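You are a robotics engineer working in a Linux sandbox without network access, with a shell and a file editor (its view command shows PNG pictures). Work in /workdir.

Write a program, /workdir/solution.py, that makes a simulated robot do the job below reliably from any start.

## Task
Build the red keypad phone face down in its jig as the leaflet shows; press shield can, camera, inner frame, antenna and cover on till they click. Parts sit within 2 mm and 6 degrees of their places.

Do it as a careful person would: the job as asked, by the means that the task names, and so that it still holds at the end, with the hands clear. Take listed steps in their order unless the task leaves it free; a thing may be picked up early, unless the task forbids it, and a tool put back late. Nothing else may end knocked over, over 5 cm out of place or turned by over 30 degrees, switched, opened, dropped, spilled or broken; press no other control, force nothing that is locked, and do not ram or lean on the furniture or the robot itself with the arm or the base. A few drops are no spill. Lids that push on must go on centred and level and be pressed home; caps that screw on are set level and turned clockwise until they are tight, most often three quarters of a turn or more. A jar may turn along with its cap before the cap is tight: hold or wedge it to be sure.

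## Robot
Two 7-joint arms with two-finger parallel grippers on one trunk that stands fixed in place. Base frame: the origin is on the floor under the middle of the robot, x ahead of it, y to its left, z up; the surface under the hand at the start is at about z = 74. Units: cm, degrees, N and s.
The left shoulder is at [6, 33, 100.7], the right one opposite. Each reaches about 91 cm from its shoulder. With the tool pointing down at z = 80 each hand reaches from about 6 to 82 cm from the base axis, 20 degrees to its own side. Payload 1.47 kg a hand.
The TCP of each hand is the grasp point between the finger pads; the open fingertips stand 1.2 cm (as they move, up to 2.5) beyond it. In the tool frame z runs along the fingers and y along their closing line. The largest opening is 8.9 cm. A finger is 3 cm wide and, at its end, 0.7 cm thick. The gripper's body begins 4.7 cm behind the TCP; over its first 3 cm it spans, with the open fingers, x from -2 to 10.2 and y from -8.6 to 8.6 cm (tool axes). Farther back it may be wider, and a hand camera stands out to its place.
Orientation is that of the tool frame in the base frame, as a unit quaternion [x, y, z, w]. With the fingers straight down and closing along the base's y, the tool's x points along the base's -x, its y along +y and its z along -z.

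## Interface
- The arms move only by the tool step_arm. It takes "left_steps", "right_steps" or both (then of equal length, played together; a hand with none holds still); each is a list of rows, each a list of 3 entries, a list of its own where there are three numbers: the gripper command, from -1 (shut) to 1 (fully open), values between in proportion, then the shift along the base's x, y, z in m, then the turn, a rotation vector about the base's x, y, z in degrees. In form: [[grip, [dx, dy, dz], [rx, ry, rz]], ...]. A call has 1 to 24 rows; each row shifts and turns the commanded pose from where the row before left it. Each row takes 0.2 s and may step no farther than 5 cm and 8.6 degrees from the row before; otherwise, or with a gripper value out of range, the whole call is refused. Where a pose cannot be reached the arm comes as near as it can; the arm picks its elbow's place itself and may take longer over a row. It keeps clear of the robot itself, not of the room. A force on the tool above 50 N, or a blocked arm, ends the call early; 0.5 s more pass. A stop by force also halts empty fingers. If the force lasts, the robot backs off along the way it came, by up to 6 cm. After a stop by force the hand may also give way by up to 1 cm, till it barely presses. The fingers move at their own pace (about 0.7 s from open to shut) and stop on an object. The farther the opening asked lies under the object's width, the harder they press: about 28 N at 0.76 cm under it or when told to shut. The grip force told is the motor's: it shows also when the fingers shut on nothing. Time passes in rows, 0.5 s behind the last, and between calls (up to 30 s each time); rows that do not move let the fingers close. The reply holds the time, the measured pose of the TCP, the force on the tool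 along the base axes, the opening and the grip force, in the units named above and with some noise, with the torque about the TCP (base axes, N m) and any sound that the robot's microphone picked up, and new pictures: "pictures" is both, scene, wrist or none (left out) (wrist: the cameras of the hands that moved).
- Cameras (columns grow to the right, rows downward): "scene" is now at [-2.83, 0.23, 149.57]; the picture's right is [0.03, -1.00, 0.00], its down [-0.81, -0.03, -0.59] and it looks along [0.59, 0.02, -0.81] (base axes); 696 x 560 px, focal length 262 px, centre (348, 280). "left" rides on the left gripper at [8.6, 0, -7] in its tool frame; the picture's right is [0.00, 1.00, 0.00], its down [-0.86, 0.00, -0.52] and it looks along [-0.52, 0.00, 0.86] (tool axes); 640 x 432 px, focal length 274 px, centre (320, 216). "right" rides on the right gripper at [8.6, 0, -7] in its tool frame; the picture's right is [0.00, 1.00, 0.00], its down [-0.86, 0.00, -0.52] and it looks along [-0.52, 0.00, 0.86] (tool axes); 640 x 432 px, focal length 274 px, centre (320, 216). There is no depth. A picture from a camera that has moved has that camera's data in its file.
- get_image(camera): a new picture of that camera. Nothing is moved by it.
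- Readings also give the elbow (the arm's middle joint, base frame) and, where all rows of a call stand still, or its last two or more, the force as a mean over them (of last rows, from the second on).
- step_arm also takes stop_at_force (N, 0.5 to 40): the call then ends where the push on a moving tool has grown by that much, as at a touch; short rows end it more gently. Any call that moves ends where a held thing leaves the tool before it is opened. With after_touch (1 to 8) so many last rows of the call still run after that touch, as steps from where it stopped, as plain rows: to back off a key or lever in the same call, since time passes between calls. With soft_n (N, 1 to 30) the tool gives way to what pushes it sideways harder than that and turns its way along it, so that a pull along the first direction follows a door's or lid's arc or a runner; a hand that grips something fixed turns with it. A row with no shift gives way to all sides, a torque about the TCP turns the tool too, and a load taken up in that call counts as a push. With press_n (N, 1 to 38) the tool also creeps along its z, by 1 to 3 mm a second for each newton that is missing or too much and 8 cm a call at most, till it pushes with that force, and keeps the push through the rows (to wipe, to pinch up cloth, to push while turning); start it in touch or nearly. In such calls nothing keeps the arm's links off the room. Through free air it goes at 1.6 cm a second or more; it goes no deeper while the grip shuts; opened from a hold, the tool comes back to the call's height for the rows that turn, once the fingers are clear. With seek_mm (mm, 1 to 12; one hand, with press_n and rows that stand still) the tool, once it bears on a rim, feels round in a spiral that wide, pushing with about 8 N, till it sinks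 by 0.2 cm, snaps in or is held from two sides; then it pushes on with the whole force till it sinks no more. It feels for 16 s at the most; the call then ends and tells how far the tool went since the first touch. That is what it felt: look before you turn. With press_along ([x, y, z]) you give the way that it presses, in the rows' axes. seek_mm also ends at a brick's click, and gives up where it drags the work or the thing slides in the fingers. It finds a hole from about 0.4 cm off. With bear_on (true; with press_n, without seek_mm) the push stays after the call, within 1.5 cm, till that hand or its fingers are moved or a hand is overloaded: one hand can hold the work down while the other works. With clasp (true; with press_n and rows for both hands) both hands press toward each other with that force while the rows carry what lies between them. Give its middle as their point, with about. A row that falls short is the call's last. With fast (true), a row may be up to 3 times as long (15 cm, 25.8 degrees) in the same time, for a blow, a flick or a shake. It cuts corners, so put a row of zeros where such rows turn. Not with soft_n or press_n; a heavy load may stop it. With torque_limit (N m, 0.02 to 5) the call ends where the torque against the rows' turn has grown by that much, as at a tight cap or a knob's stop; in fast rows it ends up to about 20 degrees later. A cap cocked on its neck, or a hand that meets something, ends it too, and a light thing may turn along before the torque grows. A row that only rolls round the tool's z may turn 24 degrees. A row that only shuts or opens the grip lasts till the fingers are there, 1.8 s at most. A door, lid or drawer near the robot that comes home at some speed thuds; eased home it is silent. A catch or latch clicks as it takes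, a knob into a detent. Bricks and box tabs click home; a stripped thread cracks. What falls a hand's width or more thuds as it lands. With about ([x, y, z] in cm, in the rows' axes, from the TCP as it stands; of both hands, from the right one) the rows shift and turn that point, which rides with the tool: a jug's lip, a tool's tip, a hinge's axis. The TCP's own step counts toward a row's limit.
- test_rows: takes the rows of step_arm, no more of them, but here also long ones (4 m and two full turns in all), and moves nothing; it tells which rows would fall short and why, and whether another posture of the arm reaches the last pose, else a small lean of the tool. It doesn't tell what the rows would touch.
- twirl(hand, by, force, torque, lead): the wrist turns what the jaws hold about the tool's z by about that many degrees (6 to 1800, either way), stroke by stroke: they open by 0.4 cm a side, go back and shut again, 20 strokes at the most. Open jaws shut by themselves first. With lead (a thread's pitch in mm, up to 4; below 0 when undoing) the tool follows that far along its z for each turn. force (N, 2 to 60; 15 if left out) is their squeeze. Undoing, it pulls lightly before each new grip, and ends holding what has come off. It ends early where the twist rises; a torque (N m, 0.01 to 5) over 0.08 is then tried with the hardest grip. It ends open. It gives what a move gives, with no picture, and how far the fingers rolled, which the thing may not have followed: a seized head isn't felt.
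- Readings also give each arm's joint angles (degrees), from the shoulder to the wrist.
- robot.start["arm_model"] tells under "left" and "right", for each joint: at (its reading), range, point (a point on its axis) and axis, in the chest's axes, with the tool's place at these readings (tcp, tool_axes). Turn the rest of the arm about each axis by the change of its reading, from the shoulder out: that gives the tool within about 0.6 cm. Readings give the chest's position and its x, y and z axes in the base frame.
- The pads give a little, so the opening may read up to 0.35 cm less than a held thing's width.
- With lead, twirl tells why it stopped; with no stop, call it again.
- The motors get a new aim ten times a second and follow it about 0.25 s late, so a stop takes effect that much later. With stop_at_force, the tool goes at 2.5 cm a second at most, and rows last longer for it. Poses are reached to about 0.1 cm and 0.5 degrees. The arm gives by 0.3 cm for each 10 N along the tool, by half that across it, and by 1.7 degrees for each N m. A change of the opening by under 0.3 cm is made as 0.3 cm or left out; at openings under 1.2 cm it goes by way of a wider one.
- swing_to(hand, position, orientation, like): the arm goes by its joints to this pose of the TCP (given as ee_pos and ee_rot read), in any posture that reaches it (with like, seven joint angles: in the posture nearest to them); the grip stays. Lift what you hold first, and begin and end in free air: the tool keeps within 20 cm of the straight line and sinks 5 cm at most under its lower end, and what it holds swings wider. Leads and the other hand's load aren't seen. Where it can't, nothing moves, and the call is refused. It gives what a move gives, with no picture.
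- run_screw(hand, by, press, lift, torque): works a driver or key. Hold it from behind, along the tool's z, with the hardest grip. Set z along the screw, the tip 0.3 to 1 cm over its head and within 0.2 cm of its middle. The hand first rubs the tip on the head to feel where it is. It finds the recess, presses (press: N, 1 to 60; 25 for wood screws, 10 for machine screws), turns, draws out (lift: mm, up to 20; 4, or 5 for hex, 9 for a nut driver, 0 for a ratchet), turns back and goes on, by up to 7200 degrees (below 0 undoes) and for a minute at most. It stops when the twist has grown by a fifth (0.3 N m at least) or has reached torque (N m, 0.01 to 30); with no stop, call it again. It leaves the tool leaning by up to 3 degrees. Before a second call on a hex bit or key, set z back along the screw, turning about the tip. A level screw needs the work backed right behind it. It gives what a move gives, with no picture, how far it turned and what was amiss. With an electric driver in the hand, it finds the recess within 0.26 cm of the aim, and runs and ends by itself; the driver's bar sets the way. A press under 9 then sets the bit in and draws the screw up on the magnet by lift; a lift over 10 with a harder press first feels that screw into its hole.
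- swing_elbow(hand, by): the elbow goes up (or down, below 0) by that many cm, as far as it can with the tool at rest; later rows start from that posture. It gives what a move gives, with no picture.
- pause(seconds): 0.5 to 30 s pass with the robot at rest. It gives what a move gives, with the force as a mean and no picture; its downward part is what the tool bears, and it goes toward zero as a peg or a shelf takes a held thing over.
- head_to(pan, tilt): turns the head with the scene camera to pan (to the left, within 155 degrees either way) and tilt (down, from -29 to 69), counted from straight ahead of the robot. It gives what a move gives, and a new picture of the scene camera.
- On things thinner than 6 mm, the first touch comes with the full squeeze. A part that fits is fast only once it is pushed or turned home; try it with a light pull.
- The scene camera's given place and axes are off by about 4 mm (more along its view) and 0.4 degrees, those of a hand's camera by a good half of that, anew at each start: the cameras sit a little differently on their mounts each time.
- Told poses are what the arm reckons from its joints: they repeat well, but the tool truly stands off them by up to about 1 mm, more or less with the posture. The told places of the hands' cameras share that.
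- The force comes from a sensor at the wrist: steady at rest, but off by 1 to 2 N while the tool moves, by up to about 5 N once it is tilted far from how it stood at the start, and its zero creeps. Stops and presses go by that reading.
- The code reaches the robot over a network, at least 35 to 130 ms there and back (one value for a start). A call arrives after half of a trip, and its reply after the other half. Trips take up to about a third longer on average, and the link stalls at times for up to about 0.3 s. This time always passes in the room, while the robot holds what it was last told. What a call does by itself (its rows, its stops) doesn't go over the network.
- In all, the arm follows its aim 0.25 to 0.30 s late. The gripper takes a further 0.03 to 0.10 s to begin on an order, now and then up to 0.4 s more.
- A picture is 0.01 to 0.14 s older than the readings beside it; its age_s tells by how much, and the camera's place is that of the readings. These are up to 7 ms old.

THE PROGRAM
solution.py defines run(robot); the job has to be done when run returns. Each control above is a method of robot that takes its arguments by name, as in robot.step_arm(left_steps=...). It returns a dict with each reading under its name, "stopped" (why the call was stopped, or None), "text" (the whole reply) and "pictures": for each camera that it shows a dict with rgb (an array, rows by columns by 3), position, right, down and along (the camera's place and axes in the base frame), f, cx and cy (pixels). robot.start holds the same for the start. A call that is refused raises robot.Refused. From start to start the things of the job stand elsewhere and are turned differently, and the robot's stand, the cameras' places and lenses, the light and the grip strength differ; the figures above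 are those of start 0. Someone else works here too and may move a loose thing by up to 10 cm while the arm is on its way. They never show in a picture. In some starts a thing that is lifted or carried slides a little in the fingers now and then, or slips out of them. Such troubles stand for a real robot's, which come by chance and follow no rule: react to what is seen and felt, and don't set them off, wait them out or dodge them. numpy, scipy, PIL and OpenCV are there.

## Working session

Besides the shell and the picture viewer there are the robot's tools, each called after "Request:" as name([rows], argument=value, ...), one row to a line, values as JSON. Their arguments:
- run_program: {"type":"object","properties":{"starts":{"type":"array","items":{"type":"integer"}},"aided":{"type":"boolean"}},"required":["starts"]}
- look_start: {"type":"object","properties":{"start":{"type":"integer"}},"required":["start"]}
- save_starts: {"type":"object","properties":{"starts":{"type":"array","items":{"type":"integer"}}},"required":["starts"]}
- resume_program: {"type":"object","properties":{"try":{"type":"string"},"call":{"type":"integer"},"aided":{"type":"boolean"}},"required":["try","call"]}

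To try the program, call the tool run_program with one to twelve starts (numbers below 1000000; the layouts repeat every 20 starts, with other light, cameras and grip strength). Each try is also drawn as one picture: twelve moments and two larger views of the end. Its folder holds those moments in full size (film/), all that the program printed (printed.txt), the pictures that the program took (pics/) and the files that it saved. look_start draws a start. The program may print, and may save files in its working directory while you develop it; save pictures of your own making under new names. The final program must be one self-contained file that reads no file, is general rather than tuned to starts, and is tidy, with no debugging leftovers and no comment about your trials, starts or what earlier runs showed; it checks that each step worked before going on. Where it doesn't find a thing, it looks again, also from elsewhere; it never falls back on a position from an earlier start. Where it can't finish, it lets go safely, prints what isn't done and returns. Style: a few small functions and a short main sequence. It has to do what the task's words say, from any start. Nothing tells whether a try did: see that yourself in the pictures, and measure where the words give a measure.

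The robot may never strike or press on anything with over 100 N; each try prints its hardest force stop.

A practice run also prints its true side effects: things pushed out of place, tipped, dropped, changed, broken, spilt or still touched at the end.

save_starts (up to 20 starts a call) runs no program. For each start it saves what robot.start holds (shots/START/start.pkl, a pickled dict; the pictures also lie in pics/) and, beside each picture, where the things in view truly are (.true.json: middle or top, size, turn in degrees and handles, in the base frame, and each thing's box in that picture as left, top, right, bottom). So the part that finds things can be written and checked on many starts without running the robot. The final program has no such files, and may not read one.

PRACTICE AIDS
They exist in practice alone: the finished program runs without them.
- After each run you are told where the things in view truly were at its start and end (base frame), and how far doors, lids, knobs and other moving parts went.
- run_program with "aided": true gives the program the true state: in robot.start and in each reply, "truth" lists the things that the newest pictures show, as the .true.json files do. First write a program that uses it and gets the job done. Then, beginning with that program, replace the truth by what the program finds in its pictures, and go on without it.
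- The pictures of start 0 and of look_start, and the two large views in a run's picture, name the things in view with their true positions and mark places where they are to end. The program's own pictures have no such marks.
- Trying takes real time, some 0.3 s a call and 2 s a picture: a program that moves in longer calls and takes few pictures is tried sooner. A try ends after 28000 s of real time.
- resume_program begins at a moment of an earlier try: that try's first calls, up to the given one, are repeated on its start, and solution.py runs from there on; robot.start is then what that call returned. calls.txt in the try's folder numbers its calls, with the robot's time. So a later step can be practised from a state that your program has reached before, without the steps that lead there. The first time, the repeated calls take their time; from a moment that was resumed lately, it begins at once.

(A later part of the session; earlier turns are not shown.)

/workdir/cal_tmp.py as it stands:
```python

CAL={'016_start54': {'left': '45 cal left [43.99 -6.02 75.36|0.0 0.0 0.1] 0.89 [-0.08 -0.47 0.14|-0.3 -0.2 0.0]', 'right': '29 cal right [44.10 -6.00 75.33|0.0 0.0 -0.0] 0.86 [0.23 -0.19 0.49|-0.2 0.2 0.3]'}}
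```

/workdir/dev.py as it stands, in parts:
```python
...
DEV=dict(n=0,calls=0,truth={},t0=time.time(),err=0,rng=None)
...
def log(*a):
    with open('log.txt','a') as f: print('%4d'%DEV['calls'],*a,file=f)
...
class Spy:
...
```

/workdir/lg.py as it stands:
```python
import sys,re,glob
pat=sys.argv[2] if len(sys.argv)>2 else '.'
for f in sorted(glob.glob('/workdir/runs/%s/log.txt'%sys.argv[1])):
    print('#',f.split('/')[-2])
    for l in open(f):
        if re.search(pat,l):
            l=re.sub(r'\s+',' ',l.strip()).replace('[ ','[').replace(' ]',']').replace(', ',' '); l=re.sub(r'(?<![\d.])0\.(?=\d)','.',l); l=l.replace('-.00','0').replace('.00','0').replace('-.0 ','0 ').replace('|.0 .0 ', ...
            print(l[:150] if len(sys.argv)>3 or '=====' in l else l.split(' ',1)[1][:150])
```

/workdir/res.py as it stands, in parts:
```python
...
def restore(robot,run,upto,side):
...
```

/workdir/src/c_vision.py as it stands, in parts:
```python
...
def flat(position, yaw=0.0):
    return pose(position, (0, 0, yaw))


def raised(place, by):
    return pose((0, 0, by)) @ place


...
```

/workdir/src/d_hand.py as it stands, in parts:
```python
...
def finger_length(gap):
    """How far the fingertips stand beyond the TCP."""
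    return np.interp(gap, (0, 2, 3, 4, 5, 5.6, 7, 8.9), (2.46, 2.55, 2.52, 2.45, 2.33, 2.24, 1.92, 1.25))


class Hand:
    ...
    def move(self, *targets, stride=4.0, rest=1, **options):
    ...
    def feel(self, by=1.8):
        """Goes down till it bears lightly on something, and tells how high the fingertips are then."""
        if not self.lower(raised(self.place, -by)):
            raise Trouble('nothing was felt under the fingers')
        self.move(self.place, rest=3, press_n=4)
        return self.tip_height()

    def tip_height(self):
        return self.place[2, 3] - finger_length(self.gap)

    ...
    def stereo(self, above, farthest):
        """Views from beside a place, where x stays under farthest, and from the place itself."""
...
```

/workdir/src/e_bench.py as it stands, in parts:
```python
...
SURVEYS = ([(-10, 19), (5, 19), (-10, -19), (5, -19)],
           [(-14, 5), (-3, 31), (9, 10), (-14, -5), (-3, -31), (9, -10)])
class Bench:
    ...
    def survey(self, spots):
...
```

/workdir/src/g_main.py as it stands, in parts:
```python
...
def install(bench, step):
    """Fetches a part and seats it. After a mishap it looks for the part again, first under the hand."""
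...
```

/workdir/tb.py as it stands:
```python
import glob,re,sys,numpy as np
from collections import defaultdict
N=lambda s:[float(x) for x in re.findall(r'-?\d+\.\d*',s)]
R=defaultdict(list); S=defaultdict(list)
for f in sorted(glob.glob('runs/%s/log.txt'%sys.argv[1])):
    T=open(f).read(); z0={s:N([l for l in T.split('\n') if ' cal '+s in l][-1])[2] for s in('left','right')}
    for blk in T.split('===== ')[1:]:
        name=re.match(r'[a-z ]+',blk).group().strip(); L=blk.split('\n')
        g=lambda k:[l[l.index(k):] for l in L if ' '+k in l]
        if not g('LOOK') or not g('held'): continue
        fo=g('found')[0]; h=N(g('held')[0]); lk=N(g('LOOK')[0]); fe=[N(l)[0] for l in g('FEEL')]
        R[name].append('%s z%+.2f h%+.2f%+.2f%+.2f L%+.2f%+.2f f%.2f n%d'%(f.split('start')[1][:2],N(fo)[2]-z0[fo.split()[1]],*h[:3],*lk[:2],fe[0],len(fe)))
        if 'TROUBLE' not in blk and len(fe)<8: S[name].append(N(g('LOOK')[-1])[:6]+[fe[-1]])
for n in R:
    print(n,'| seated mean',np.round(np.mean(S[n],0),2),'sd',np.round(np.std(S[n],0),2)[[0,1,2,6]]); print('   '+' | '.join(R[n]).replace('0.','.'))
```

```bash
cd /workdir && python tb.py '016*' | cut -c1-260; cat dev.py res.py mkres.py build.py
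```

```text
keymat | seated mean [ 0.    0.    0.06  0.28 -0.2  -0.1   0.  ] sd [0.02 0.01 0.02 0.02]
   40 z+.39 h-.05-.06-.02 L+.11-.04 f.14 n8 | 45 z+.40 h-.05+.04-.00 L-.02-.02 f.00 n1 | 49 z+.41 h-.02-.10-.00 L+.02-.00 f.03 n1 | 51 z+.37 h-.06+.07+.01 L+.02+.01 f-.01 n1 | 54 z+.37 h-.12-.04-.07 L+.16-.03 f.18 n16 | 58 z+.45 h-.05+.05-.00 L-.01+.02 f-.01 n
screen | seated mean [ 0.01  0.02  0.03 -0.02 -0.34 -0.16  0.01] sd [0.03 0.02 0.03 0.01]
   40 z+.28 h-.16-.02+.04 L+.04-.02 f.00 n2 | 45 z+.24 h-.06-.00+.01 L+.05+.01 f.00 n1 | 49 z+.23 h-.03+.01+.01 L+.03-.02 f.19 n2 | 51 z+.22 h+.06+.04-.00 L+.01-.02 f.02 n1 | 58 z+.25 h+.01+.02-.02 L+.02+.03 f.01 n1
earpiece | seated mean [ 0.03  0.02 -0.05 -0.2  -2.86  0.02  0.01] sd [0.01 0.02 0.03 0.02]
   40 z+.24 h-.03-.04-.00 L+.02-.01 f.00 n1 | 45 z+.27 h-.03+.07-.00 L+.04+.04 f-.02 n1 | 49 z+.24 h+.07-.07-.00 L+.01+.02 f.05 n2 | 51 z+.27 h-.06+.04-.01 L+.02-.01 f.01 n1 | 58 z+.26 h+.08+.07+.00 L-.03+.03 f.13 n2
main board | seated mean [ 0.    0.02  0.05 -0.58  0.08 -0.04  0.01] sd [0.04 0.03 0.02 0.02]
   40 z+.04 h-.02-.02-.00 L+.00+.04 f-.02 n1 | 45 z+.03 h-.00+.05-.05 L-.06+.03 f-.01 n1 | 49 z+.06 h-.06-.06-.05 L+.01-.03 f.03 n4 | 51 z+.05 h+.02+.01-.02 L+.03+.03 f-.00 n2 | 58 z+.04 h+.03-.03+.01 L-.03+.03 f.01 n2
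shield can | seated mean [-0.01 -0.    0.16 -0.1  -0.22 -0.06  0.11] sd [0.02 0.01 0.03 0.02]
   40 z+.00 h-.04-.07-.01 L+.03+.02 f.08 n1 | 45 z-.05 h-.02+.03+.01 L-.03+.00 f.13 n1 | 49 z-.01 h+.12-.07-.00 L-.01+.00 f.14 n1 | 51 z-.02 h-.02+.06+.00 L-.03-.02 f.10 n1 | 58 z-.01 h-.00+.11-.00 L-.01-.01 f.10 n1
camera | seated mean [ 0.02 -0.    0.14  1.1   0.34 -0.22  0.11] sd [0.01 0.02 0.02 0.02]
   40 z-.22 h+.02-.01+.00 L+.02-.02 f.10 n1 | 45 z-.14 h-.04+.01-.00 L+.03+.03 f.08 n1 | 49 z+.44 h+.01+.05-.00 L+.02-.00 f.15 n1 | 51 z-.24 h-.04+.07+.01 L+.01-.01 f.10 n1 | 58 z-.24 h+.05+.13-.00 L+.01+.00 f.11 n1
sim card | seated mean [-0.03 -0.    0.08  0.12 -1.5  -0.22  0.02] sd [0.03 0.02 0.03 0.02]
   40 z+.03 h-.06-.10+.00 L+.00-.12 f.10 n2 | 45 z+.12 h-.09+.03+.00 L-.01-.03 f.02 n1 | 49 z+.11 h-.08-.02+.00 L-.01-.02 f.04 n1 | 51 z+.03 h-.02+.09-.00 L+.05+.02 f.09 n2 | 58 z+.11 h-.06+.06+.00 L+.09-.05 f.17 n2
motor | seated mean [ 0.01 -0.01  0.05  0.7  -1.68 -0.65  0.01] sd [0.02 0.02 0.05 0.03]
   40 z+.56 h-.12-.02-.00 L+.09+.01 f.27 n2 | 45 z+.55 h-.02+.01-.00 L+.05+.01 f-.01 n1 | 49 z+.54 h-.04-.04+.00 L+.07+.02 f.34 n4 | 51 z+.60 h-.01-.03-.00 L+.00-.02 f.00 n1 | 58 z+.57 h+.02-.02-.00 L+.08-.13 f.22 n4
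inner frame | seated mean [-0.04 -0.01  0.16  0.08  0.1  -0.03  0.12] sd [0.06 0.03 0.03 0.01]
   40 z-.32 h+.00-.08-.00 L+.04-.03 f.11 n1 | 45 z-.35 h+.03+.03-.03 L-.02-.05 f.12 n1 | 49 z-.32 h-.04+.02-.02 L-.12+.04 f.13 n1 | 51 z-.31 h+.07+.02-.02 L-.05-.03 f.21 n5
antenna | seated mean [-0.03 -0.04  0.22 -2.38 -2.98 -1.52  0.1 ] sd [0.06 0.02 0.09 0.02]
   40 z+.38 h+.00-.10-.00 L+.01-.04 f.09 n1 | 45 z+.39 h+.03+.06-.00 L+.01-.03 f.08 n1 | 49 z+.42 h+.07-.10-.01 L-.14-.01 f.11 n1 | 51 z+.35 h+.01+.05-.01 L+.00-.06 f.13 n1
loudspeaker | seated mean [-0.01 -0.02  0.02 -0.5   0.88 -0.02 -0.  ] sd [0.02 0.01 0.02 0.02]
   40 z+.30 h+.08-.11+.00 L+.02-.01 f-.03 n1 | 45 z+.35 h+.03+.01+.01 L-.02-.02 f.02 n1 | 49 z+.35 h-.01-.06-.01 L-.04-.03 f.01 n1 | 51 z+.31 h+.00+.10+.01 L+.00-.01 f-.02 n1
battery | seated mean [-0.07 -0.02 -0.   -0.07 -0.1  -0.13  0.03] sd [0.03 0.03 0.   0.02]
   40 z+.42 h-.01-.07-.01 L+.03+.04 f.28 n3 | 45 z+.43 h+.05+.02-.01 L+.04+.01 f.25 n2 | 49 z+.42 h-.13-.02+.01 L+.05-.09 f.27 n16 | 51 z+.42 h+.03+.09+.01 L-.00-.00 f.22 n2
cover | seated mean [ 0.02 -0.06  0.15  0.13 -0.37  0.1   0.16] sd [0.01 0.04 0.01 0.01]
   40 z+.73 h-.07+.05-.01 L+.03-.10 f.17 n1 | 45 z+.67 h+.05-.02-.01 L+.02-.01 f.14 n1 | 51 z+.42 h+.03+.03-.01 L+.01-.06 f.17 n1


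import time
np.set_printoptions(precision=2,suppress=True,linewidth=200)
TRUE={'keymat':'white keymat','screen':'small screen','earpiece':'gold earpiece','main board':'green main board','shield can':'shield can','camera':'square camera','sim card':'yellow sim card','motor':'blue vibration motor','inner frame':'grey inner frame','antenna':'orange antenna','loudspeaker':'round loudspeaker','battery':'white battery pack','cover':'red battery cover','shell':'red face shell'}
DEV=dict(n=0,calls=0,truth={},t0=time.time(),err=0,rng=None)
def fmt(P): return '[%.2f %.2f %.2f|%.1f %.1f %.1f]'%(*P[:3,3],*turn_of(P))
def notes(r): return [l[:70] for l in r['text'].split('\n') if l.startswith(('heard','stopped'))] or ''
def log(*a):
    with open('log.txt','a') as f: print('%4d'%DEV['calls'],*a,file=f)
def truth(name):
    t=DEV['truth'].get(TRUE[name])
    return '' if t is None else 'T%s y%d t%d %s'%(t['centre'],(t['yaw']+270)%360-180,t['tilt'],t['foot_top_z'])
def show(tag,shape,place,views):
    cv2.imwrite('o%04d_%s.jpg'%(DEV['calls'],tag.replace(' ','_')),np.hstack([overlay(shape,place,v,360) for v in views])[...,::-1])
def ERR(step):
    e=DEV['err']
    if not e: return np.eye(4)
    E=flat((*DEV['rng'].uniform(-e,e,2),0)); log('err',fmt(E)); return E
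class Spy:
    def __init__(self,robot):
        self.robot=robot; self.start=robot.start; self.Refused=robot.Refused
        DEV['rng']=np.random.default_rng(int(abs(robot.start['left_ee_pos'][0]*1000)))
    def __getattr__(self,name):
        def call(**k):
            r=getattr(self.robot,name)(**k); DEV['calls']+=1
            if r.get('truth') and r.get('pictures'): DEV['truth']={t['name']:t for t in r['truth']}
            if 'heard' in r['text']: log('   heard',notes(r))
            return r
        return call

import re
def restore(robot,run,upto,side):
    def parse(s):
        v=[float(x) for x in re.findall(r'-?\d+\.\d+',s)]; return pose(v[:3],v[3:6])
    hands=(Hand(robot,'left'),Hand(robot,'right')); b=Bench.__new__(Bench); b.hands=hands
    for h in hands:
        l=CAL[run][h.side].split('['); h.phone=parse(l[1]); h.mount=parse(l[2]); h.opening=h.gap
    b.active=hands[side=='right']; b.mat=hands[0].phone[:3,3]-(4,0,0); b.seats={'shell':np.eye(4)}; b.first_places={}; b.first_views=[]
    for s in STEPS:
        if s.name==upto: return b,s
        b.seats[s.name]=b.seats[s.base]@flat(s.seat)
import glob,sys,os
CAL={f.split('/')[1]:{s:[l.strip() for l in open(f) if ' cal '+s in l][-1] for s in('left','right')} for f in glob.glob('runs/%s/log.txt'%sys.argv[1])}
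open('cal_tmp.py','w').write('\nCAL=%r\n'%CAL); os.system('python build.py g dev.py res.py cal_tmp.py '+sys.argv[2])
import sys,glob,re
src=''.join(open(f).read() for f in sorted(glob.glob('/workdir/src/[a-%s]_*.py'%(sys.argv[1]))))
if len(sys.argv)>2:
    d=open('/workdir/dv.py').read(); src+='\n'+d[d.index('def overlay'):d.index('def grid')]
    for f in sys.argv[2:]: src+=open(f).read()
else:
    src=''.join(l for l in src.splitlines(True) if not l.rstrip().endswith('#dev')).replace(' @ ERR(step)','')
open('/workdir/solution.py','w').write(src)
```

```bash
cd /workdir && python lg.py '016_start49' . 1 | sed -n '/sim card/,$p' | cut -c1-170
```

```text
336 ===== sim card 958
340 found right [34.44 -30.04 75.44|-.1] .96
350 gap 2.48 2.5
355 held [-.08 -.02 0|.2 -1.4 -.6] .76
355 base [-.02 .01 0|.0] .81
364 down .57 [0. .01]
372 base [.06 .01 0|-.0] .79
372 LOOK [-.01 -.02 .11|.7 -2.0 .0] .96
375 FEEL .04
376 ===== motor 1064
380 found right [49.01 -29.52 75.87|-1.6] .83
389 gap 1.47 1.5
394 held [-.04 -.04 0|0 .1 .3] .78
394 base [-.01 0 0|.0] .79
407 down .14 [.04 -.05]
424 base [-.01 .04 0|.3] .64
424 LOOK [.07 .02 .37|2.1 -2.6 -.2] .72
427 FEEL .34
428 STROKE [-.25 -.07] .26
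433 base [-.04 .06 0|-.1] .72
433 LOOK [-.01 -.18 .14|2.2 -3.5 -.3] .58
436 FEEL .23
437 STROKE [-.06 .32] .31
442 base [.02 .01 0|-.0] .79
442 LOOK [.01 -.17 .10|.6 -3.4 -1.1] .62
445 FEEL .24
446 STROKE [-.1 .31] .32
451 base [-.03 .02 0|-.0] .75
451 LOOK [-.01 -.04 .13|.1 -1.8 -.5] .76
454 FEEL .06
455 ===== inner frame 1281
461 found left [47.88 22.66 75.02|.1 .2 -58.1] .96
468 gap 5.13 5.1
473 held [-.04 .02 -.02|.1 .0 -.6] .93
473 base [.18 .06 0|-.1] .78
480 down .12 [-.03 -.03]
488 LOOK [-.12 .04 .16|.4 .2 .1] .89
491 FEEL .13
492 press 20 76.43
493 heard ['heard: snap']
493 press 28 76.33 ['heard: snap']
494 heard ['heard: pop']
494 ===== antenna 1407
495 heard ['heard: snap']
500 found right [490 -37.03 75.75|.0] .86
509 gap 2.6 2.58
514 held [.07 -.10 -.01|-.9 -.1 1.8] .55
514 base [.08 -.05 0|-.1] .77
517 down .23 [0. -.02]
520 heard ['heard: pop']
525 base [-.01 .05 0|-.2] .82
525 LOOK [-.14 -.01 .38|-8.7 -7.7 -6.5] .61
528 FEEL .11
529 heard ['heard: snap snap']
529 press 20 76.80 ['heard: snap snap']
530 ===== loudspeaker 1522
534 found right [42.01 -21.51 75.68|.0] .79
545 gap 2.0 1.92
550 held [-.01 -.06 -.01|0 .8 .0] .86
550 base [.02 -.06 0|.2] .80
552 heard ['heard: pop' 'stopped in row 6 (right hand): the force on the tool changed by as muc']
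553 down .22 [.08 .07]
563 base [.03 .01 0|.3] .76
563 LOOK [-.04 -.03 .05|-.4 1.4 -.3] .83
566 FEEL .01
567 ===== battery 1609
571 found right [31.02 -1.03 75.75|-.0] .87
582 gap 3.61 3.58
587 held [-.13 -.02 .01|0 -.1 -.2] .84
587 base [-.02 -.02 0|-.1] .80
597 down .31 [.08 .05]
606 base [.03 .07 0|-.4] .81
606 LOOK [.05 -.09 .29|.7 -.7 .1] .75
609 FEEL .27
610 STROKE [-.2 .16] .26
615 base [0 .03 0|.1] .85
615 LOOK [.03 0 .31|-.4 1.8 -.2] .74
618 FEEL .26
619 STROKE [.24 .07] .29
624 base [.01 -.01 0|-.0] .85
624 LOOK [.17 0 .31|.3 1.8 -.2] .73
627 FEEL .24
628 STROKE [-.29 -.02] .26
633 base [-.02 -.01 0|-.0] .86
633 LOOK [.06 0 .31|.1 1.8 -.1] .73
636 FEEL .25
637 STROKE [.22 .03] .26
642 base [.04 .01 0|.0] .82
642 LOOK [.17 0 .32|-.3 1.8 -.1] .73
645 FEEL .26
646 STROKE [-.29 .05] .25
651 base [-.04 -.01 0|-.0] .86
651 LOOK [.14 .01 .27|-.3 1.2 -.2] .74
654 FEEL .26
655 STROKE [-.28 .01] .25
660 base [.02 .02 0|.1] .84
660 LOOK [-.04 -.02 .29|-.2 1.6 -.1] .74
663 FEEL .25
664 STROKE [.31 .08] .26
669 base [.02 0 0|-.0] .82
669 LOOK [.20 0 .29|.0 1.4 -.1] .74
672 FEEL .28
673 STROKE [-.33 -0.] .26
674 TROUBLE it did not go into its seat
684 found right [44.29 -10.89 77.11|-.3] .72
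688 base [-.04 -.01 0|.0] .84
688 LOOK [.16 0 .26|-.3 .8 -.3] .72
691 FEEL .24
692 STROKE [-.27 .02] .23
697 base [.01 0 0|-.0] .84
697 LOOK [.11 0 .29|.1 1.6 -.1] .75
700 FEEL .25
701 STROKE [-.24 -.01] .23
706 base [.03 0 0|.0] .88
706 LOOK [.08 0 .27|.0 1.5 -.2] .75
709 FEEL .26
710 STROKE [-.21 -0.] .25
715 base [0 0 0|-.0] .84
715 LOOK [.04 0 .30|-.2 1.6 -.2] .74
718 FEEL .26
719 STROKE [.23 .07] .27
724 base [-.02 -.01 0|-.0] .86
724 LOOK [.26 .01 .27|.5 1.5 -.0] .73
727 FEEL .27
728 STROKE [-.39 -.04] .25
733 base [.02 .01 0|.0] .83
733 LOOK [-.01 -.08 .28|-.2 1.4 -.2] .74
736 FEEL .26
737 STROKE [.19 .25] .26
742 base [0 .01 0|-.0] .82
742 LOOK [.14 0 .31|-.2 1.7 -.2] .73
745 FEEL .26
746 STROKE [-.27 .03] .25
751 base [-.02 -.02 0|-.0] .87
751 LOOK [.07 0 .25|-.1 1.6 -.0] .76
754 FEEL .27
755 STROKE [.15 .14] .27
756 TROUBLE it did not go into its seat
766 found right [45.46 -11.31 75.64|5.9] .18
782 found right [45.03 -11.96 75.57|-.0] .29
782 MOVED [44.98 -12.09 75.48|.0] [45.02 -9.92 75.48|.0]
786 found right [44.27 -10.90 77.10|-.2] .77
793 STOPPED stopped in row 2 (right hand): the held thing left the tool; the commanded pose is now the measured one
793 gap 2.83 3.58
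793 TROUBLE the fingers missed it
803 found right [44.47 -11.10 77.07|-.4] .74
810 gap 3.61 3.58
815 held [-.11 -.07 -.01|2.5 -2.1 .4] .76
815 base [-.02 -.13 0|.1] .81
822 down .69 [.03 .02]
833 base [.02 -.03 0|.2] .68
833 LOOK [-.02 -.24 .24|-6.0 4.9 -2.1] .40
833 TROUBLE it was not seen in its place
```

```bash
cd /workdir && ls runs/016_start49 | tr '\n' ' '; cat mo.py; python lg.py '016_start49' . 1 | sed -n '1,/sim card/p' | cut -c1-170
```

```text
calls.txt film film.png log.txt o0051_found_keymat.jpg o0065_held_keymat.jpg o0079_seat_keymat.jpg o0087_found_screen.jpg o0100_held_screen.jpg o0127_seat_screen.jpg o0136_seat_screen.jpg o0144_found_earpiece.jpg o0156_held_earpiece.jpg o0179_seat_earpiece.jpg o0188_seat_earpiece.jpg o0196_found_main_board.jpg o0208_held_main_board.jpg o0221_seat_main_board.jpg o0230_seat_main_board.jpg o0239_seat_main_board.jpg o0248_seat_main_board.jpg o0256_found_shield_can.jpg o0268_held_shield_can.jpg o0290_seat_shield_can.jpg o0299_block.jpg o0299_found_camera.jpg o0303_block.jpg o0303_found_camera.jpg o0317_held_camera.jpg o0331_seat_camera.jpg o0340_found_sim_card.jpg o0355_held_sim_card.jpg o0372_seat_sim_card.jpg o0380_found_motor.jpg o0394_held_motor.jpg o0424_seat_motor.jpg o0433_seat_motor.jpg o0442_seat_motor.jpg o0451_seat_motor.jpg o0461_found_inner_frame.jpg o0473_held_inner_frame.jpg o0488_seat_inner_frame.jpg o0500_found_antenna.jpg o0514_held_antenna.jpg o0525_seat_antenna.jpg o0534_found_loudspeaker.jpg o0550_held_loudspeaker.jpg o0563_seat_loudspeaker.jpg o0571_found_battery.jpg o0587_held_battery.jpg o0606_seat_battery.jpg o0615_seat_battery.jpg o0624_seat_battery.jpg o0633_seat_battery.jpg o0642_seat_battery.jpg o0651_seat_battery.jpg o0660_seat_battery.jpg o0669_seat_battery.jpg o0684_found_battery.jpg o0688_seat_battery.jpg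 o0697_seat_battery.jpg o0706_seat_battery.jpg o0715_seat_battery.jpg o0724_seat_battery.jpg o0733_seat_battery.jpg o0742_seat_battery.jpg o0751_seat_battery.jpg o0766_found_battery.jpg o0782_found_battery.jpg o0786_found_battery.jpg o0803_found_battery.jpg o0815_held_battery.jpg o0833_seat_battery.jpg pics printed.txt solution.py import sys,glob,cv2,numpy as np
fs=[f for p in sys.argv[2:] for f in sorted(glob.glob('/workdir/runs/'+p))]; n=int(sys.argv[1]); ims=[]
for f in fs:
    im=cv2.imread(f); im=cv2.resize(im,(int(im.shape[1]*300/im.shape[0]),300),interpolation=cv2.INTER_AREA); im=im[:,:600]; im=np.pad(im,((0,0),(0,600-im.shape[1]),(0,0)))
    cv2.putText(im,f.split('start')[1][:40],(3,14),0,.5,(0,255,255),1); ims.append(im)
ims+=[np.zeros_like(ims[0])]*(-len(ims)%n)
cv2.imwrite('/workdir/v/a.png',np.vstack([np.hstack(ims[i:i+n]) for i in range(0,len(ims),n)])); print(len(fs))
# 016_start49
29 cal right [43.97 -11.03 75.33|.0] .82 [.23 .06 -.06|-.2 .5 .0]
29 cal right [43.97 -11.03 75.33|.0] .82 [.22 .06 -.06|-.2 .5 -.0]
29 cal right [43.97 -11.03 75.33|.0] .82 [.22 .06 -.06|-.2 .5 -.0]
29 cal right [43.97 -11.03 75.33|.0] .82 [.22 .06 -.06|-.2 .5 -.0]
45 cal left [44.02 -10.91 75.34|-.1] .87 [.21 -.25 -.27|-.3 -.2 .1]
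45 cal left [44.02 -10.91 75.34|-.1] .87 [.22 -.25 -.27|-.3 -.2 .1]
45 cal left [44.02 -10.91 75.34|-.1] .87 [.22 -.25 -.27|-.3 -.2 .1]
45 cal left [44.02 -10.91 75.34|-.1] .87 [.22 -.25 -.27|-.3 -.2 .1]
45 ===== keymat 149
51 found right [32.97 -21.52 75.74|-.0] .90
60 gap 4.49 4.48
65 held [-.02 -.10 0|.2 -.3 .0] .97
65 base [0 .03 0|.0] .75
69 down .58 [.05 .01]
79 base [.01 0 0|.1] .78
79 LOOK [.02 0 .06|.5 -.2 .3] .80
82 FEEL .03
83 ===== screen 244
87 found right [30.97 7.46 75.56|-.0] .93
95 gap 4.6 4.6
100 held [-.03 .01 .01|.2 .8 .1] .75
100 base [-.01 -.01 0|-.1] .75
111 down .43 [.14 -.01]
127 base [0 .02 0|.1] .79
127 LOOK [.03 -.02 .14|-3.2 -.7 -.5] .86
130 FEEL .19
131 STROKE [-.14 .31] .04
136 base [.01 0 0|-.0] .79
136 LOOK [-.01 .05 .04|.4 -.6 -.0] .84
139 FEEL .03
140 ===== earpiece 409
144 found right [42.01 -29.50 75.57|.5] .63
151 gap 1.61 1.59
156 held [.07 -.07 0|-.5 .1 1.1] .91
156 base [-.01 -.01 0|-.0] .83
163 down .52 [.08 .02]
179 base [0 0 0|.2] .81
179 LOOK [.01 .02 .14|.7 11.6 .3] .73
182 FEEL .05
183 STROKE [.27 -.1] .04
188 base [0 -.01 0|-.2] .82
188 LOOK [.02 .04 -.02|-.4 -1.6 .0] .63
191 FEEL .05
192 ===== main board 552
196 found right [44.45 7.49 75.39|.1 -.1 .1] .95
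203 gap 4.99 5.0
208 held [-.06 -.06 -.05|1.0 .2 -.2] .85
208 base [0 -.01 0|-.1] .71
213 down .23 [.01 .02]
221 base [.02 .01 0|-.1] .93
221 LOOK [.01 -.03 .07|2.2 .1 -.1] .81
224 FEEL .03
225 STROKE [-.02 -.26] .03
230 base [-.01 -.02 0|.1] .94
230 LOOK [.03 -.05 .06|3.0 -.2 -.1] .80
233 FEEL .04
234 STROKE [-.15 -.26] .03
239 base [.02 0 0|.0] .94
239 LOOK [0 -.05 .06|2.9 -.1 -.0] .78
242 FEEL .03
243 STROKE [-.03 -.28] .03
248 base [-.02 -.02 0|.1] .85
248 LOOK [.05 -.04 .02|.2 -.1 -.2] .85
251 FEEL .05
252 ===== shield can 726
256 found right [490 -21.49 75.32|.0] .74
263 gap 2.99 3.0
268 held [.12 -.07 0|.0 .8 -.1] .87
268 base [.08 -.03 0|-.1] .75
276 down .21 [.04 .02]
290 base [0 .03 0|-.2] .84
290 LOOK [-.01 0 .18|-.3 -.6 .1] .81
293 FEEL .14
294 heard ['heard: snap']
294 press 20 76.13 ['heard: snap']
295 ===== camera 861
299 lies [(-1305 117 -149) (-1305 117 180) (-1306 117 170) (-1308 117 160) (-1311 117 -140) (-1322 117 -160)]
299 block [53.14 -35.15 75.13|136.7 36.6 -83.8] tilt 117 -.99
299 found right [53.57 -34.33 75.77|136.7 36.6 -83.8] .03
299 MOVED [52.09 -33.86 75.57|80.0] [45.07 -31.36 75.57|80.0]
303 lies [(1481 0 0) (1421 0 0) (1385 0 0) (1350 178 80) (1317 178 70) (1313 0 0)]
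303 block [45.14 -31.20 75.17|80.0] tilt 0 .92
303 found right [45.16 -31.15 75.10|81.9] .71
312 gap 1.2 1.185
317 held [.01 .05 0|-.3 -.1 .1] .52
317 base [-.04 .03 0|-.0] .73
321 down .19 [.05 .01]
331 base [-.01 -.06 0|.1] .80
331 LOOK [.02 0 .12|4.4 -2.3 .8] .66
334 FEEL .15
335 heard ['heard: snap']
335 press 20 76.72 ['heard: snap']
336 ===== sim card 958
```

```bash
cd /workdir && cat runs/016_start49/printed.txt | tail -30; python - <<'E'
import cv2,numpy as np
fs=['o0248_seat_main_board','o0372_seat_sim_card','o0451_seat_motor','o0473_held_inner_frame','o0488_seat_inner_frame','o0606_seat_battery']
ims=[cv2.imread('runs/016_start49/%s.jpg'%f) for f in fs]; print([i.shape for i in ims])
h=min(i.shape[0] for i in ims); w=min(i.shape[1] for i in ims)
ims=[cv2.resize(i,(w,h)) for i in ims]
cv2.imwrite('v/a.png',np.vstack([np.hstack(ims[i:i+2]) for i in (0,2,4)]))
E
```

```text
battery: it did not go into its seat
battery: it did not go into its seat
battery: the fingers missed it
battery: it was not seen in its place
Stopped at the battery: it could not be put in. Not put in: battery, cover
[(360, 720, 3), (360, 720, 3), (360, 720, 3), (360, 720, 3), (360, 720, 3), (360, 720, 3)]
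```

View /workdir/v/a.png

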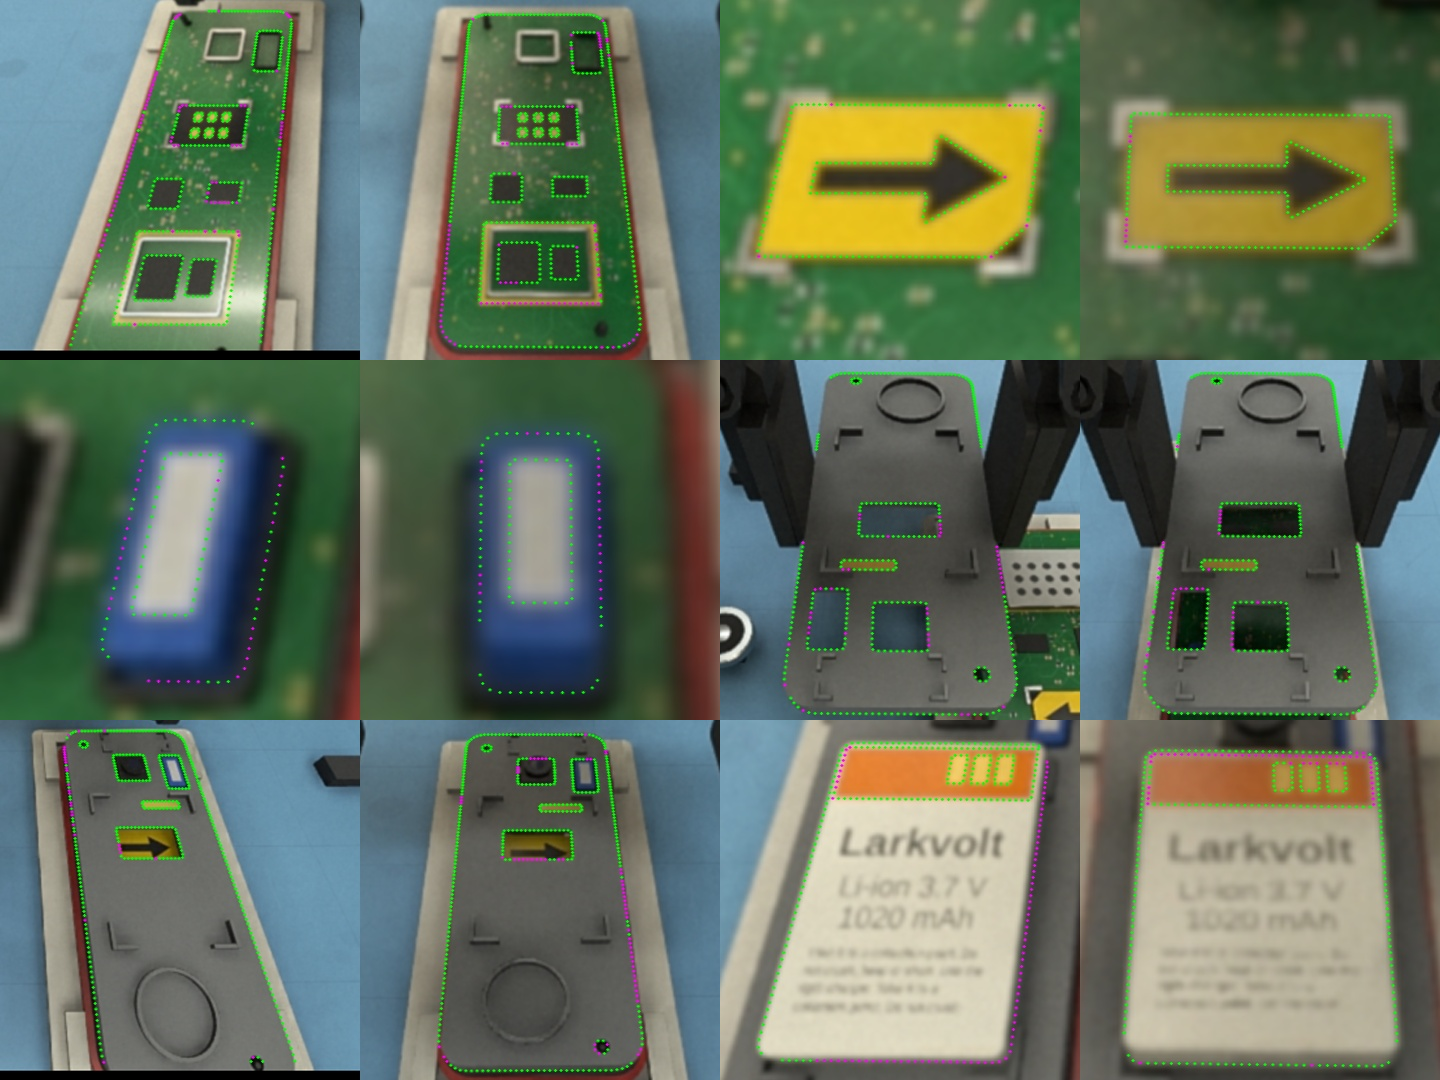

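```bash
cd /workdir && for s in 40 45 51; do python lg.py "016_start$s" . 1 | sed -n '/= inner frame/,$p' | cut -c1-150 | grep -v -e found -e gap ; echo; done
```

```text
513 ===== inner frame 1409
531 held [0 -.08 0|-.1 -.1 -.0] .91
531 base [.04 0 0|.0] .77
539 down .12 [.04 -.02]
546 LOOK [.04 -.03 .14|-.2 -.1 -.2] .82
549 FEEL .11
550 heard ['heard: snap']
550 press 20 76.34 ['heard: snap']
551 ===== antenna 1501
568 held [0 -.10 0|.0 -.4 -1.3] .93
568 base [.03 -.01 0|-.0] .93
574 down .08 [.06 -.02]
581 base [.04 -.01 0|.2] .82
581 LOOK [.01 -.04 .18|.0 -1.0 .9] .89
584 FEEL .09
585 heard ['heard: snap']
585 press 20 76.78 ['heard: snap']
586 ===== loudspeaker 1575
603 held [.08 -.11 0|-1.0 .1 .0] .90
603 base [-.02 .01 0|-.0] .78
608 down .18 [.1 .07]
620 base [.01 -.01 0|.0] .68
620 LOOK [.02 -.01 0|-.8 1.1 -.0] .94
623 FEEL -.03
624 ===== battery 1649
640 held [-.01 -.07 -.01|.5 -.2 -.1] .93
640 base [0 .02 0|.0] .81
653 down .31 [.07 .01]
665 base [.01 0 0|-.0] .83
665 LOOK [.03 .04 .30|.2 -.3 .0] .98
668 FEEL .28
669 STROKE [-.14 -.16] .29
674 base [-.01 .01 0|-.0] .78
674 LOOK [-.02 -.01 .13|4.3 -.3 .1] .90
677 FEEL .15
678 STROKE [.02 -.33] .02
683 base [.01 0 0|.0] .78
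683 LOOK [-.02 -.06 -.01|.1 -.1 -.1] .88
686 FEEL 0
687 ===== cover 1807
709 held [-.07 .05 -.01|-.5 -.7 -.3] .99
709 base [0 .06 0|-.1] .94
717 down .09 [.05 -.06]
724 LOOK [.03 -.10 .14|-.1 -.3 -.1] .97
727 FEEL .17
728 heard ['heard: snap']
728 press 20 77.03 ['heard: snap']

383 ===== inner frame 1117
404 held [.03 .03 -.03|-.2 0 -.0] .92
404 base [-.02 .05 0|.3] .74
410 down .29 [.03 -.02]
418 LOOK [-.02 -.05 .15|-.1 .0 -.6] .90
421 FEEL .12
422 heard ['heard: snap']
422 press 20 76.16 ['heard: snap']
423 ===== antenna 1225
444 held [.03 .06 0|.8 -.5 -1.4] 10
444 base [.01 -.02 0|-.3] .85
449 down .06 [.02 -.01]
456 base [0 -.03 0|.2] .84
456 LOOK [.01 -.03 .16|-.3 -2.7 .5] .91
459 FEEL .08
460 heard ['heard: snap']
460 press 20 76.57 ['heard: snap']
461 ===== loudspeaker 1325
480 held [.03 .01 .01|.8 .1 .0] .97
480 base [.01 .04 0|-.2] .88
486 down .28 [.09 .02]
499 base [0 0 0|-.1] .79
499 LOOK [-.02 -.02 .01|-.1 .3 .1] .95
502 FEEL .02
503 ===== battery 1419
519 held [.05 .02 -.01|.3 -.2 .2] .98
519 base [-.02 -.01 0|.1] .84
524 down .30 [.1 .08]
533 base [-.05 -.03 0|.1] .78
533 LOOK [.04 .01 .13|.1 -3.2 -.3] .97
536 FEEL .25
537 STROKE [-.38 -.03] .04
542 base [.03 .02 0|.0] .77
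542 LOOK [-.08 -.02 0|-.1 -.2 -.2] .91
545 FEEL .04
546 ===== cover 1524
564 held [.05 -.02 -.01|.3 .4 -.2] .87
564 base [.01 .02 0|.2] .80
577 down .15 [.04 -.04]
585 LOOK [.02 -.01 .15|.3 -.6 .2] .77
588 FEEL .14
589 heard ['heard: snap']
589 press 20 770 ['heard: snap']

394 ===== inner frame 1103
414 held [.07 .02 -.02|-.2 -.1 .2] .90
414 base [-.03 -.02 0|-.8] .59
422 down .33 [.03 -.04]
432 LOOK [-.05 -.03 .28|.5 -1.5 .4] .83
435 FEEL .21
436 STROKE [-.31 .03] .19
441 LOOK [-.08 -.02 .25|.5 -1.9 .3] .84
444 FEEL .20
445 STROKE [-.32 -.02] .22
450 LOOK [-.05 -.03 .26|.5 -1.7 .2] .88
453 FEEL .21
454 STROKE [-.33 .02] .22
459 LOOK [-.07 -.05 .26|.4 -1.7 .2] .85
462 FEEL .22
463 STROKE [-.3 .09] .22
468 LOOK [-.07 0 .21|.2 .3 .6] .87
471 FEEL .13
472 press 20 76.42
473 heard ['heard: snap']
473 press 28 76.32 ['heard: snap']
474 ===== antenna 1366
495 held [.01 .05 -.01|.2 .2 -.1] .99
495 base [.04 -.07 0|.3] .86
504 down .12 [-.01 .01]
511 base [-.03 .03 0|.1] .82
511 LOOK [0 -.06 .15|-.5 -.5 -1.0] .99
514 FEEL .13
515 heard ['heard: snap']
515 press 20 76.78 ['heard: snap']
516 ===== loudspeaker 1466
533 held [0 .10 .01|-.7 .1 .0] .93
533 base [.02 .01 0|-.1] .83
539 down .21 [.05 .03]
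555 base [-.03 .01 0|-.1] .73
555 LOOK [0 -.01 .02|-.7 .7 .1] .94
558 FEEL -.02
559 ===== battery 1555
579 held [.03 .09 .01|-.6 -.7 .0] .89
579 base [.03 .02 0|.1] .80
588 down .27 [.1 .03]
597 base [.01 -.02 0|-.0] .74
597 LOOK [0 0 .11|.1 -3.2 .1] .95
600 FEEL .22
601 STROKE [-.34 -.01] .02
606 base [-.01 .02 0|-.0] .75
606 LOOK [-.10 .02 0|-.2 0 -.1] .94
609 FEEL .04
610 ===== cover 1652
656 held [.03 .03 -.01|-.7 -.1 .2] .96
656 base [.05 .02 0|.8] .97
659 down .16 [.01 -0.]
666 LOOK [.01 -.06 .16|.2 -.2 .2] .98
669 FEEL .17
670 heard ['heard: snap']
670 press 20 77.02 ['heard: snap']
```

```bash
cd /workdir && ls runs/016_start49/pics | sed -n '1,400p' | tr '\n' ' ' | cut -c1-1500; sed -n '490,497p;518,521p;550,554p' runs/016_start49/calls.txt | cut -c1-300; cat ld.py
```

```text
000_left.json 000_left.png 000_right.json 000_right.png 000_scene.json 000_scene.png 006_scene.json 006_scene.png 008_left.json 008_left.png 011_left.json 011_left.png 016_right.json 016_right.png 019_right.json 019_right.png 022_right.json 022_right.png 024_right.json 024_right.png 026_right.json 026_right.png 029_right.json 029_right.png 032_right.json 032_right.png 043_left.json 043_left.png 045_left.json 045_left.png 047_left.json 047_left.png 050_left.json 050_left.png 053_left.json 053_left.png 064_right.json 064_right.png 066_right.json 066_right.png 081_right.json 081_right.png 083_right.json 083_right.png 097_right.json 097_right.png 099_right.json 099_right.png 107_right.json 107_right.png 109_right.json 109_right.png 122_right.json 122_right.png 124_right.json 124_right.png 152_right.json 152_right.png 154_right.json 154_right.png 162_right.json 162_right.png 165_right.json 165_right.png 171_right.json 171_right.png 174_right.json 174_right.png 185_right.json 185_right.png 187_right.json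 187_right.png 210_right.json 210_right.png 212_right.json 212_right.png 220_right.json 220_right.png 222_right.json 222_right.png 228_right.json 228_right.png 231_right.json 231_right.png 241_right.json 241_right.png 244_right.json 244_right.png 255_right.json 255_right.png 258_right.json 258_right.png 265_right.json 265_right.png 267_right.json 267_right.png 275_right.json 275_right.png 277_right.json 277_right.png 284_right.json 284_right.png 287_right.json 287_right.png 293_righ
490 733.1 s step_arm
491 734.5 s step_arm
492 736.6 s step_arm
493 738.6 s step_arm
494 740.0 s step_arm
495 742.8 s step_arm
496 745.0 s swing_to
497 748.8 s step_arm
518 777.6 s step_arm
519 778.8 s step_arm
520 780.1 s step_arm
521 781.5 s step_arm
550 822.3 s step_arm
551 823.5 s step_arm
552 825.4 s step_arm
553 826.8 s step_arm
554 827.8 s step_arm
import glob,json,pickle,copy
for f in sorted(glob.glob('/workdir/src/[abcd]_*.py')): exec(compile(open(f).read(),f,'exec'))
d=open('/workdir/dv.py').read(); exec(d[d.index('np.set_print'):d.index('def tip')])
def fmt(P): return '%s turn %s'%(P[:3,3],turn_of(P).round(2))
CAM=np.eye(4); CAM[:3,3]=(-8.6,0,7); CAM[:3,:3]=np.c_[(0,1,0),(.857,0,.515),(.515,0,-.857)]
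def picture(f):
    p=json.load(open(f)); p['rgb']=cv2.imread(f[:-5]+'.png')[...,::-1]; return p
def blinds(place,gap):
    tip, half = finger_length(gap), gap / 2
    b = [(place, np.array([-3, -9, 4.5]), np.array([3, 9, 20]))]
    for side in (place, place @ flat((0, 0, 0), 180)):
        b += [(side, np.array([-1.6, half - 0.1, -tip - 0.1]), np.array([1.6, half + 0.9, 3])),
                   (side, np.array([-1.6, half, 1.5 - tip]), np.array([1.6, half + 1.6, 6])),
                   (side, np.array([-1.8, half - 1, 4 - tip]), np.array([1.8, 9, 6]))]
    return b
def view(f,gap=8.9,mount=np.eye(4)):
    v=View(picture(f),mount); v.hand=v.told@inv(CAM); v.blinds=blinds(v.hand,gap); v.file=f; return v
def files(run,side): return [f for f in sorted(glob.glob(f'/workdir/runs/{run}/pics/*_{side}.json')) if not f.split('/')[-1].startswith('000')]
```

```bash
cd /workdir && for s in 40 45 51 58; do python lg.py "016_start$s" . 1 | sed -n '/= main board/,/= shield/p' | cut -c1-150 | grep -v -e found -e gap ; echo; done; python - <<'E'
import cv2,numpy as np
fs=['o0221_seat_main_board','o0239_seat_main_board','o0248_seat_main_board','o0188_seat_earpiece']
ims=[cv2.imread('runs/016_start49/%s.jpg'%f) for f in fs]
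cv2.imwrite('v/a.png',np.vstack([np.hstack(ims[i:i+2]) for i in (0,2)]))
E
```

```text
286 ===== main board 792
304 held [-.02 -.02 0|-.9 -.1 -.0] .88
304 base [0 .04 0|.0] .64
308 down .28 [.03 -.04]
318 base [.02 0 0|-.0] .85
318 LOOK [0 .04 .04|-.2 .1 -.1] .91
321 FEEL -.02
322 ===== shield can 886

179 ===== main board 518
197 held [0 .05 -.05|-.6 .5 -.5] .80
197 base [.02 .03 0|-.1] .66
207 down .26 [.03 -.04]
214 base [.02 0 0|-.1] .89
214 LOOK [-.06 .03 .06|-1.3 .1 .0] .74
217 FEEL -.01
218 ===== shield can 633

172 ===== main board 485
190 held [.02 .01 -.02|-1.5 -.1 .2] .84
190 base [.04 .03 0|.1] .67
194 down .23 [.04 -.04]
209 base [-.02 -.01 0|-.1] .84
209 LOOK [.03 .03 .04|-2.2 .3 -.2] .77
212 FEEL 0
213 STROKE [.03 .27] .01
218 base [.02 0 0|-.1] .87
218 LOOK [.03 .05 .04|-.3 .1 .1] .87
221 FEEL .01
222 ===== shield can 635

182 ===== main board 522
203 held [.03 -.03 .01|-.3 -.2 -.2] .82
203 base [.05 -.02 0|.1] .65
215 down .29 [.04 -.03]
227 base [-.01 -.01 0|-.2] .93
227 LOOK [-.03 .03 .10|-2.0 .4 -.0] .82
230 FEEL .01
231 STROKE [.21 .19] .01
236 base [-.01 -.01 0|-.0] .96
236 LOOK [-.01 0 .08|-1.3 .2 .0] .83
239 FEEL 0
240 ===== shield can 688
```

View /workdir/v/a.png

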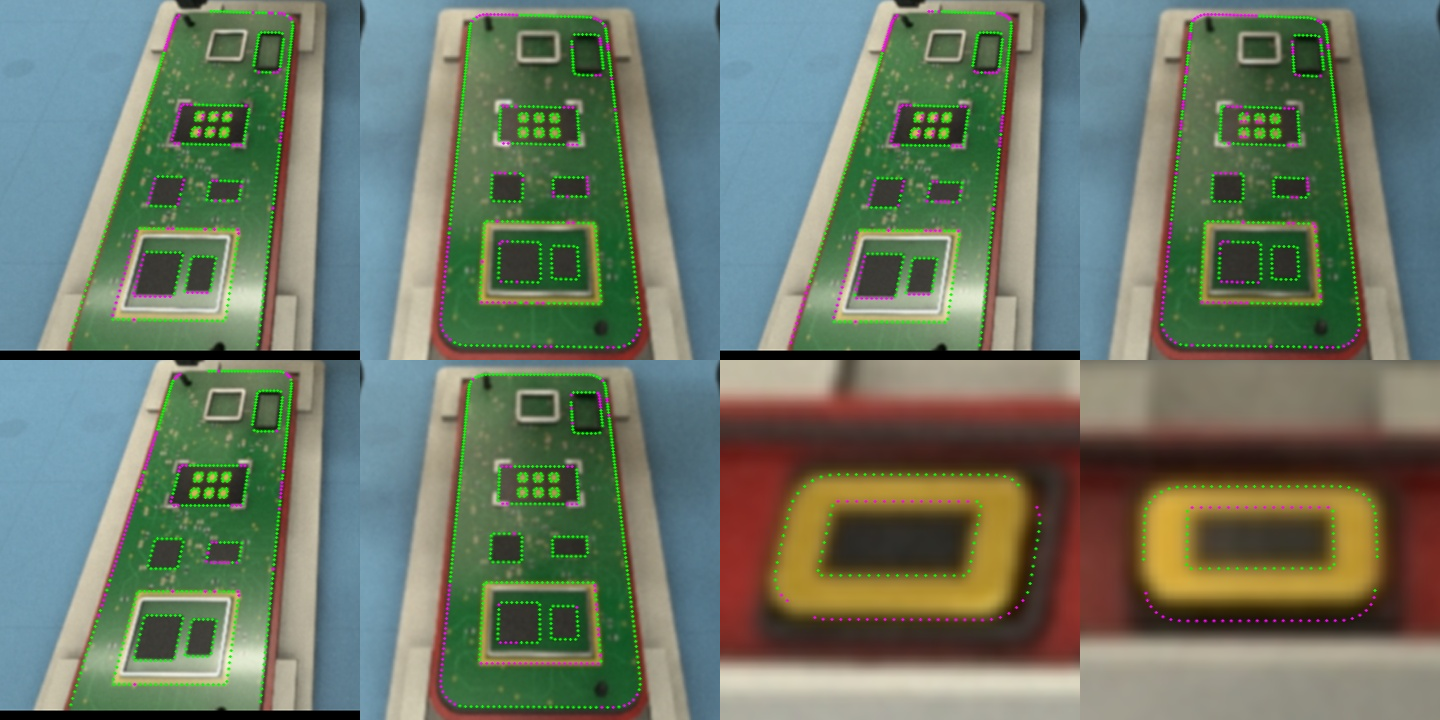

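```bash
cd /workdir && cat > exp9.py <<'E'

def probe(bench,base,x,y,z,yaw=0,force=None):
    hand=bench.active; hand.opening=0
    S=hand.phone@bench.seats[base]; top=S@flat((x,y,z+finger_length(0)),yaw)
    hand.move(raised(hand.place,1),raised(top,2),raised(top,.6),rest=2)
    h=hand.feel()-S[2,3]-z; s=''
    if force:
        r=hand.move(hand.place,rest=5,press_n=force); s='at %d N %.2f'%(force,hand.tip_height()-S[2,3]-z)
    log('PROBE',x,y,z,'%.2f'%h,s); hand.move(raised(hand.place,1.5),stride=.7)
def alltruth():
    for k,t in DEV['truth'].items(): log('   T',k,t['centre'],t['yaw'],t['tilt'],t['foot_top_z'])
def run(robot):
    robot=Spy(robot); bench,step=restore(robot,'016_start49','inner frame','right'); hand=bench.active
    views=bench.stereo(raised(hand.phone,6)); alltruth()
    for a in ((-3.8,0,.3),(.8,0,.07),(-1.5,0,.09,90),(4.1,0,.87),(3.9,-2.1,.61),(2,1.9,0),(-1,-2.1,0)):
        probe(bench,'main board',*a)
    bench.first_views=bench.survey(SURVEYS[0][:2])
    install(bench,step)
    views=bench.stereo(raised(bench.active.phone,7)); alltruth()
    for a in ((0,0,0),(0,1.7,0),(0,-1.7,0),(-4.4,.4,0.2),(4.,1.5,0),(0,0,0,0,28)):
        probe(bench,'inner frame',*a)
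E
python mkres.py '016_start49' exp9.py
```

```text
(no output)
```

Request:
resume_program(try="016_start49", call=455, aided=true)

```text
start 49: the program ran to its end; ended at 858 s after 108 calls; force stops 0; side effects: kp frame is still touched; picture: runs/018_start49/film.png
truly, at the start (base frame, cm): gold earpiece middle [42.0, -29.5, 75.5], turned -90.0 degrees; small screen middle [31.0, 7.5, 75.5], turned -90.0 degrees; white keymat middle [33.0, -21.5, 75.5], turned -90.0 degrees; green main board middle [44.5, 7.5, 75.5], turned -90.0 degrees; blue vibration motor middle [49.0, -29.5, 75.6], turned -90.0 degrees; yellow sim card middle [34.5, -30.0, 75.3], turned -90.0 degrees; round loudspeaker middle [42.0, -21.5, 75.5], turned -90.0 degrees; white battery pack middle [31.0, -1.0, 75.5], turned -90.0 degrees; shield can middle [49.0, -21.5, 75.2], turned -90.0 degrees; square camera middle [52.7, -33.5, 75.0], turned -12.0 degrees; grey inner frame middle [47.9, 22.6, 75.0], turned -148.0 degrees; orange antenna middle [49.0, -37.0, 75.5], turned -90.0 degrees; red battery cover middle [32.2, 16.9, 75.4], turned 111.0 degrees; red face shell middle [44.0, -11.0, 75.9], turned -90.0 degrees; blue job board middle [40.0, -11.0, 75.9], turned -90.0 degrees; keypad phone leaflet middle [70.6, -10.8, 87.3], turned -93.0 degrees
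truly, at the end (base frame, cm): green main board middle [44.1, -11.0, 76.0], turned -90.0 degrees; blue vibration motor middle [48.0, -12.8, 76.2], turned -90.0 degrees; yellow sim card middle [44.9, -11.0, 76.0], turned -90.0 degrees; round loudspeaker middle [42.0, -21.5, 75.5], turned -90.0 degrees; white battery pack middle [31.0, -1.0, 75.5], turned -90.0 degrees; square camera middle [48.2, -11.0, 76.4], turned 0.0 degrees; grey inner frame middle [44.1, -11.0, 76.3], turned -90.0 degrees; orange antenna middle [49.1, -37.0, 75.5], turned -90.0 degrees; red battery cover middle [32.2, 16.9, 75.4], turned 111.0 degrees; red face shell middle [44.1, -11.0, 75.9], turned -90.0 degrees; blue job board middle [40.1, -11.0, 75.9], turned -90.0 degrees; keypad phone leaflet middle [70.6, -10.8, 87.3], turned -93.0 degrees
```

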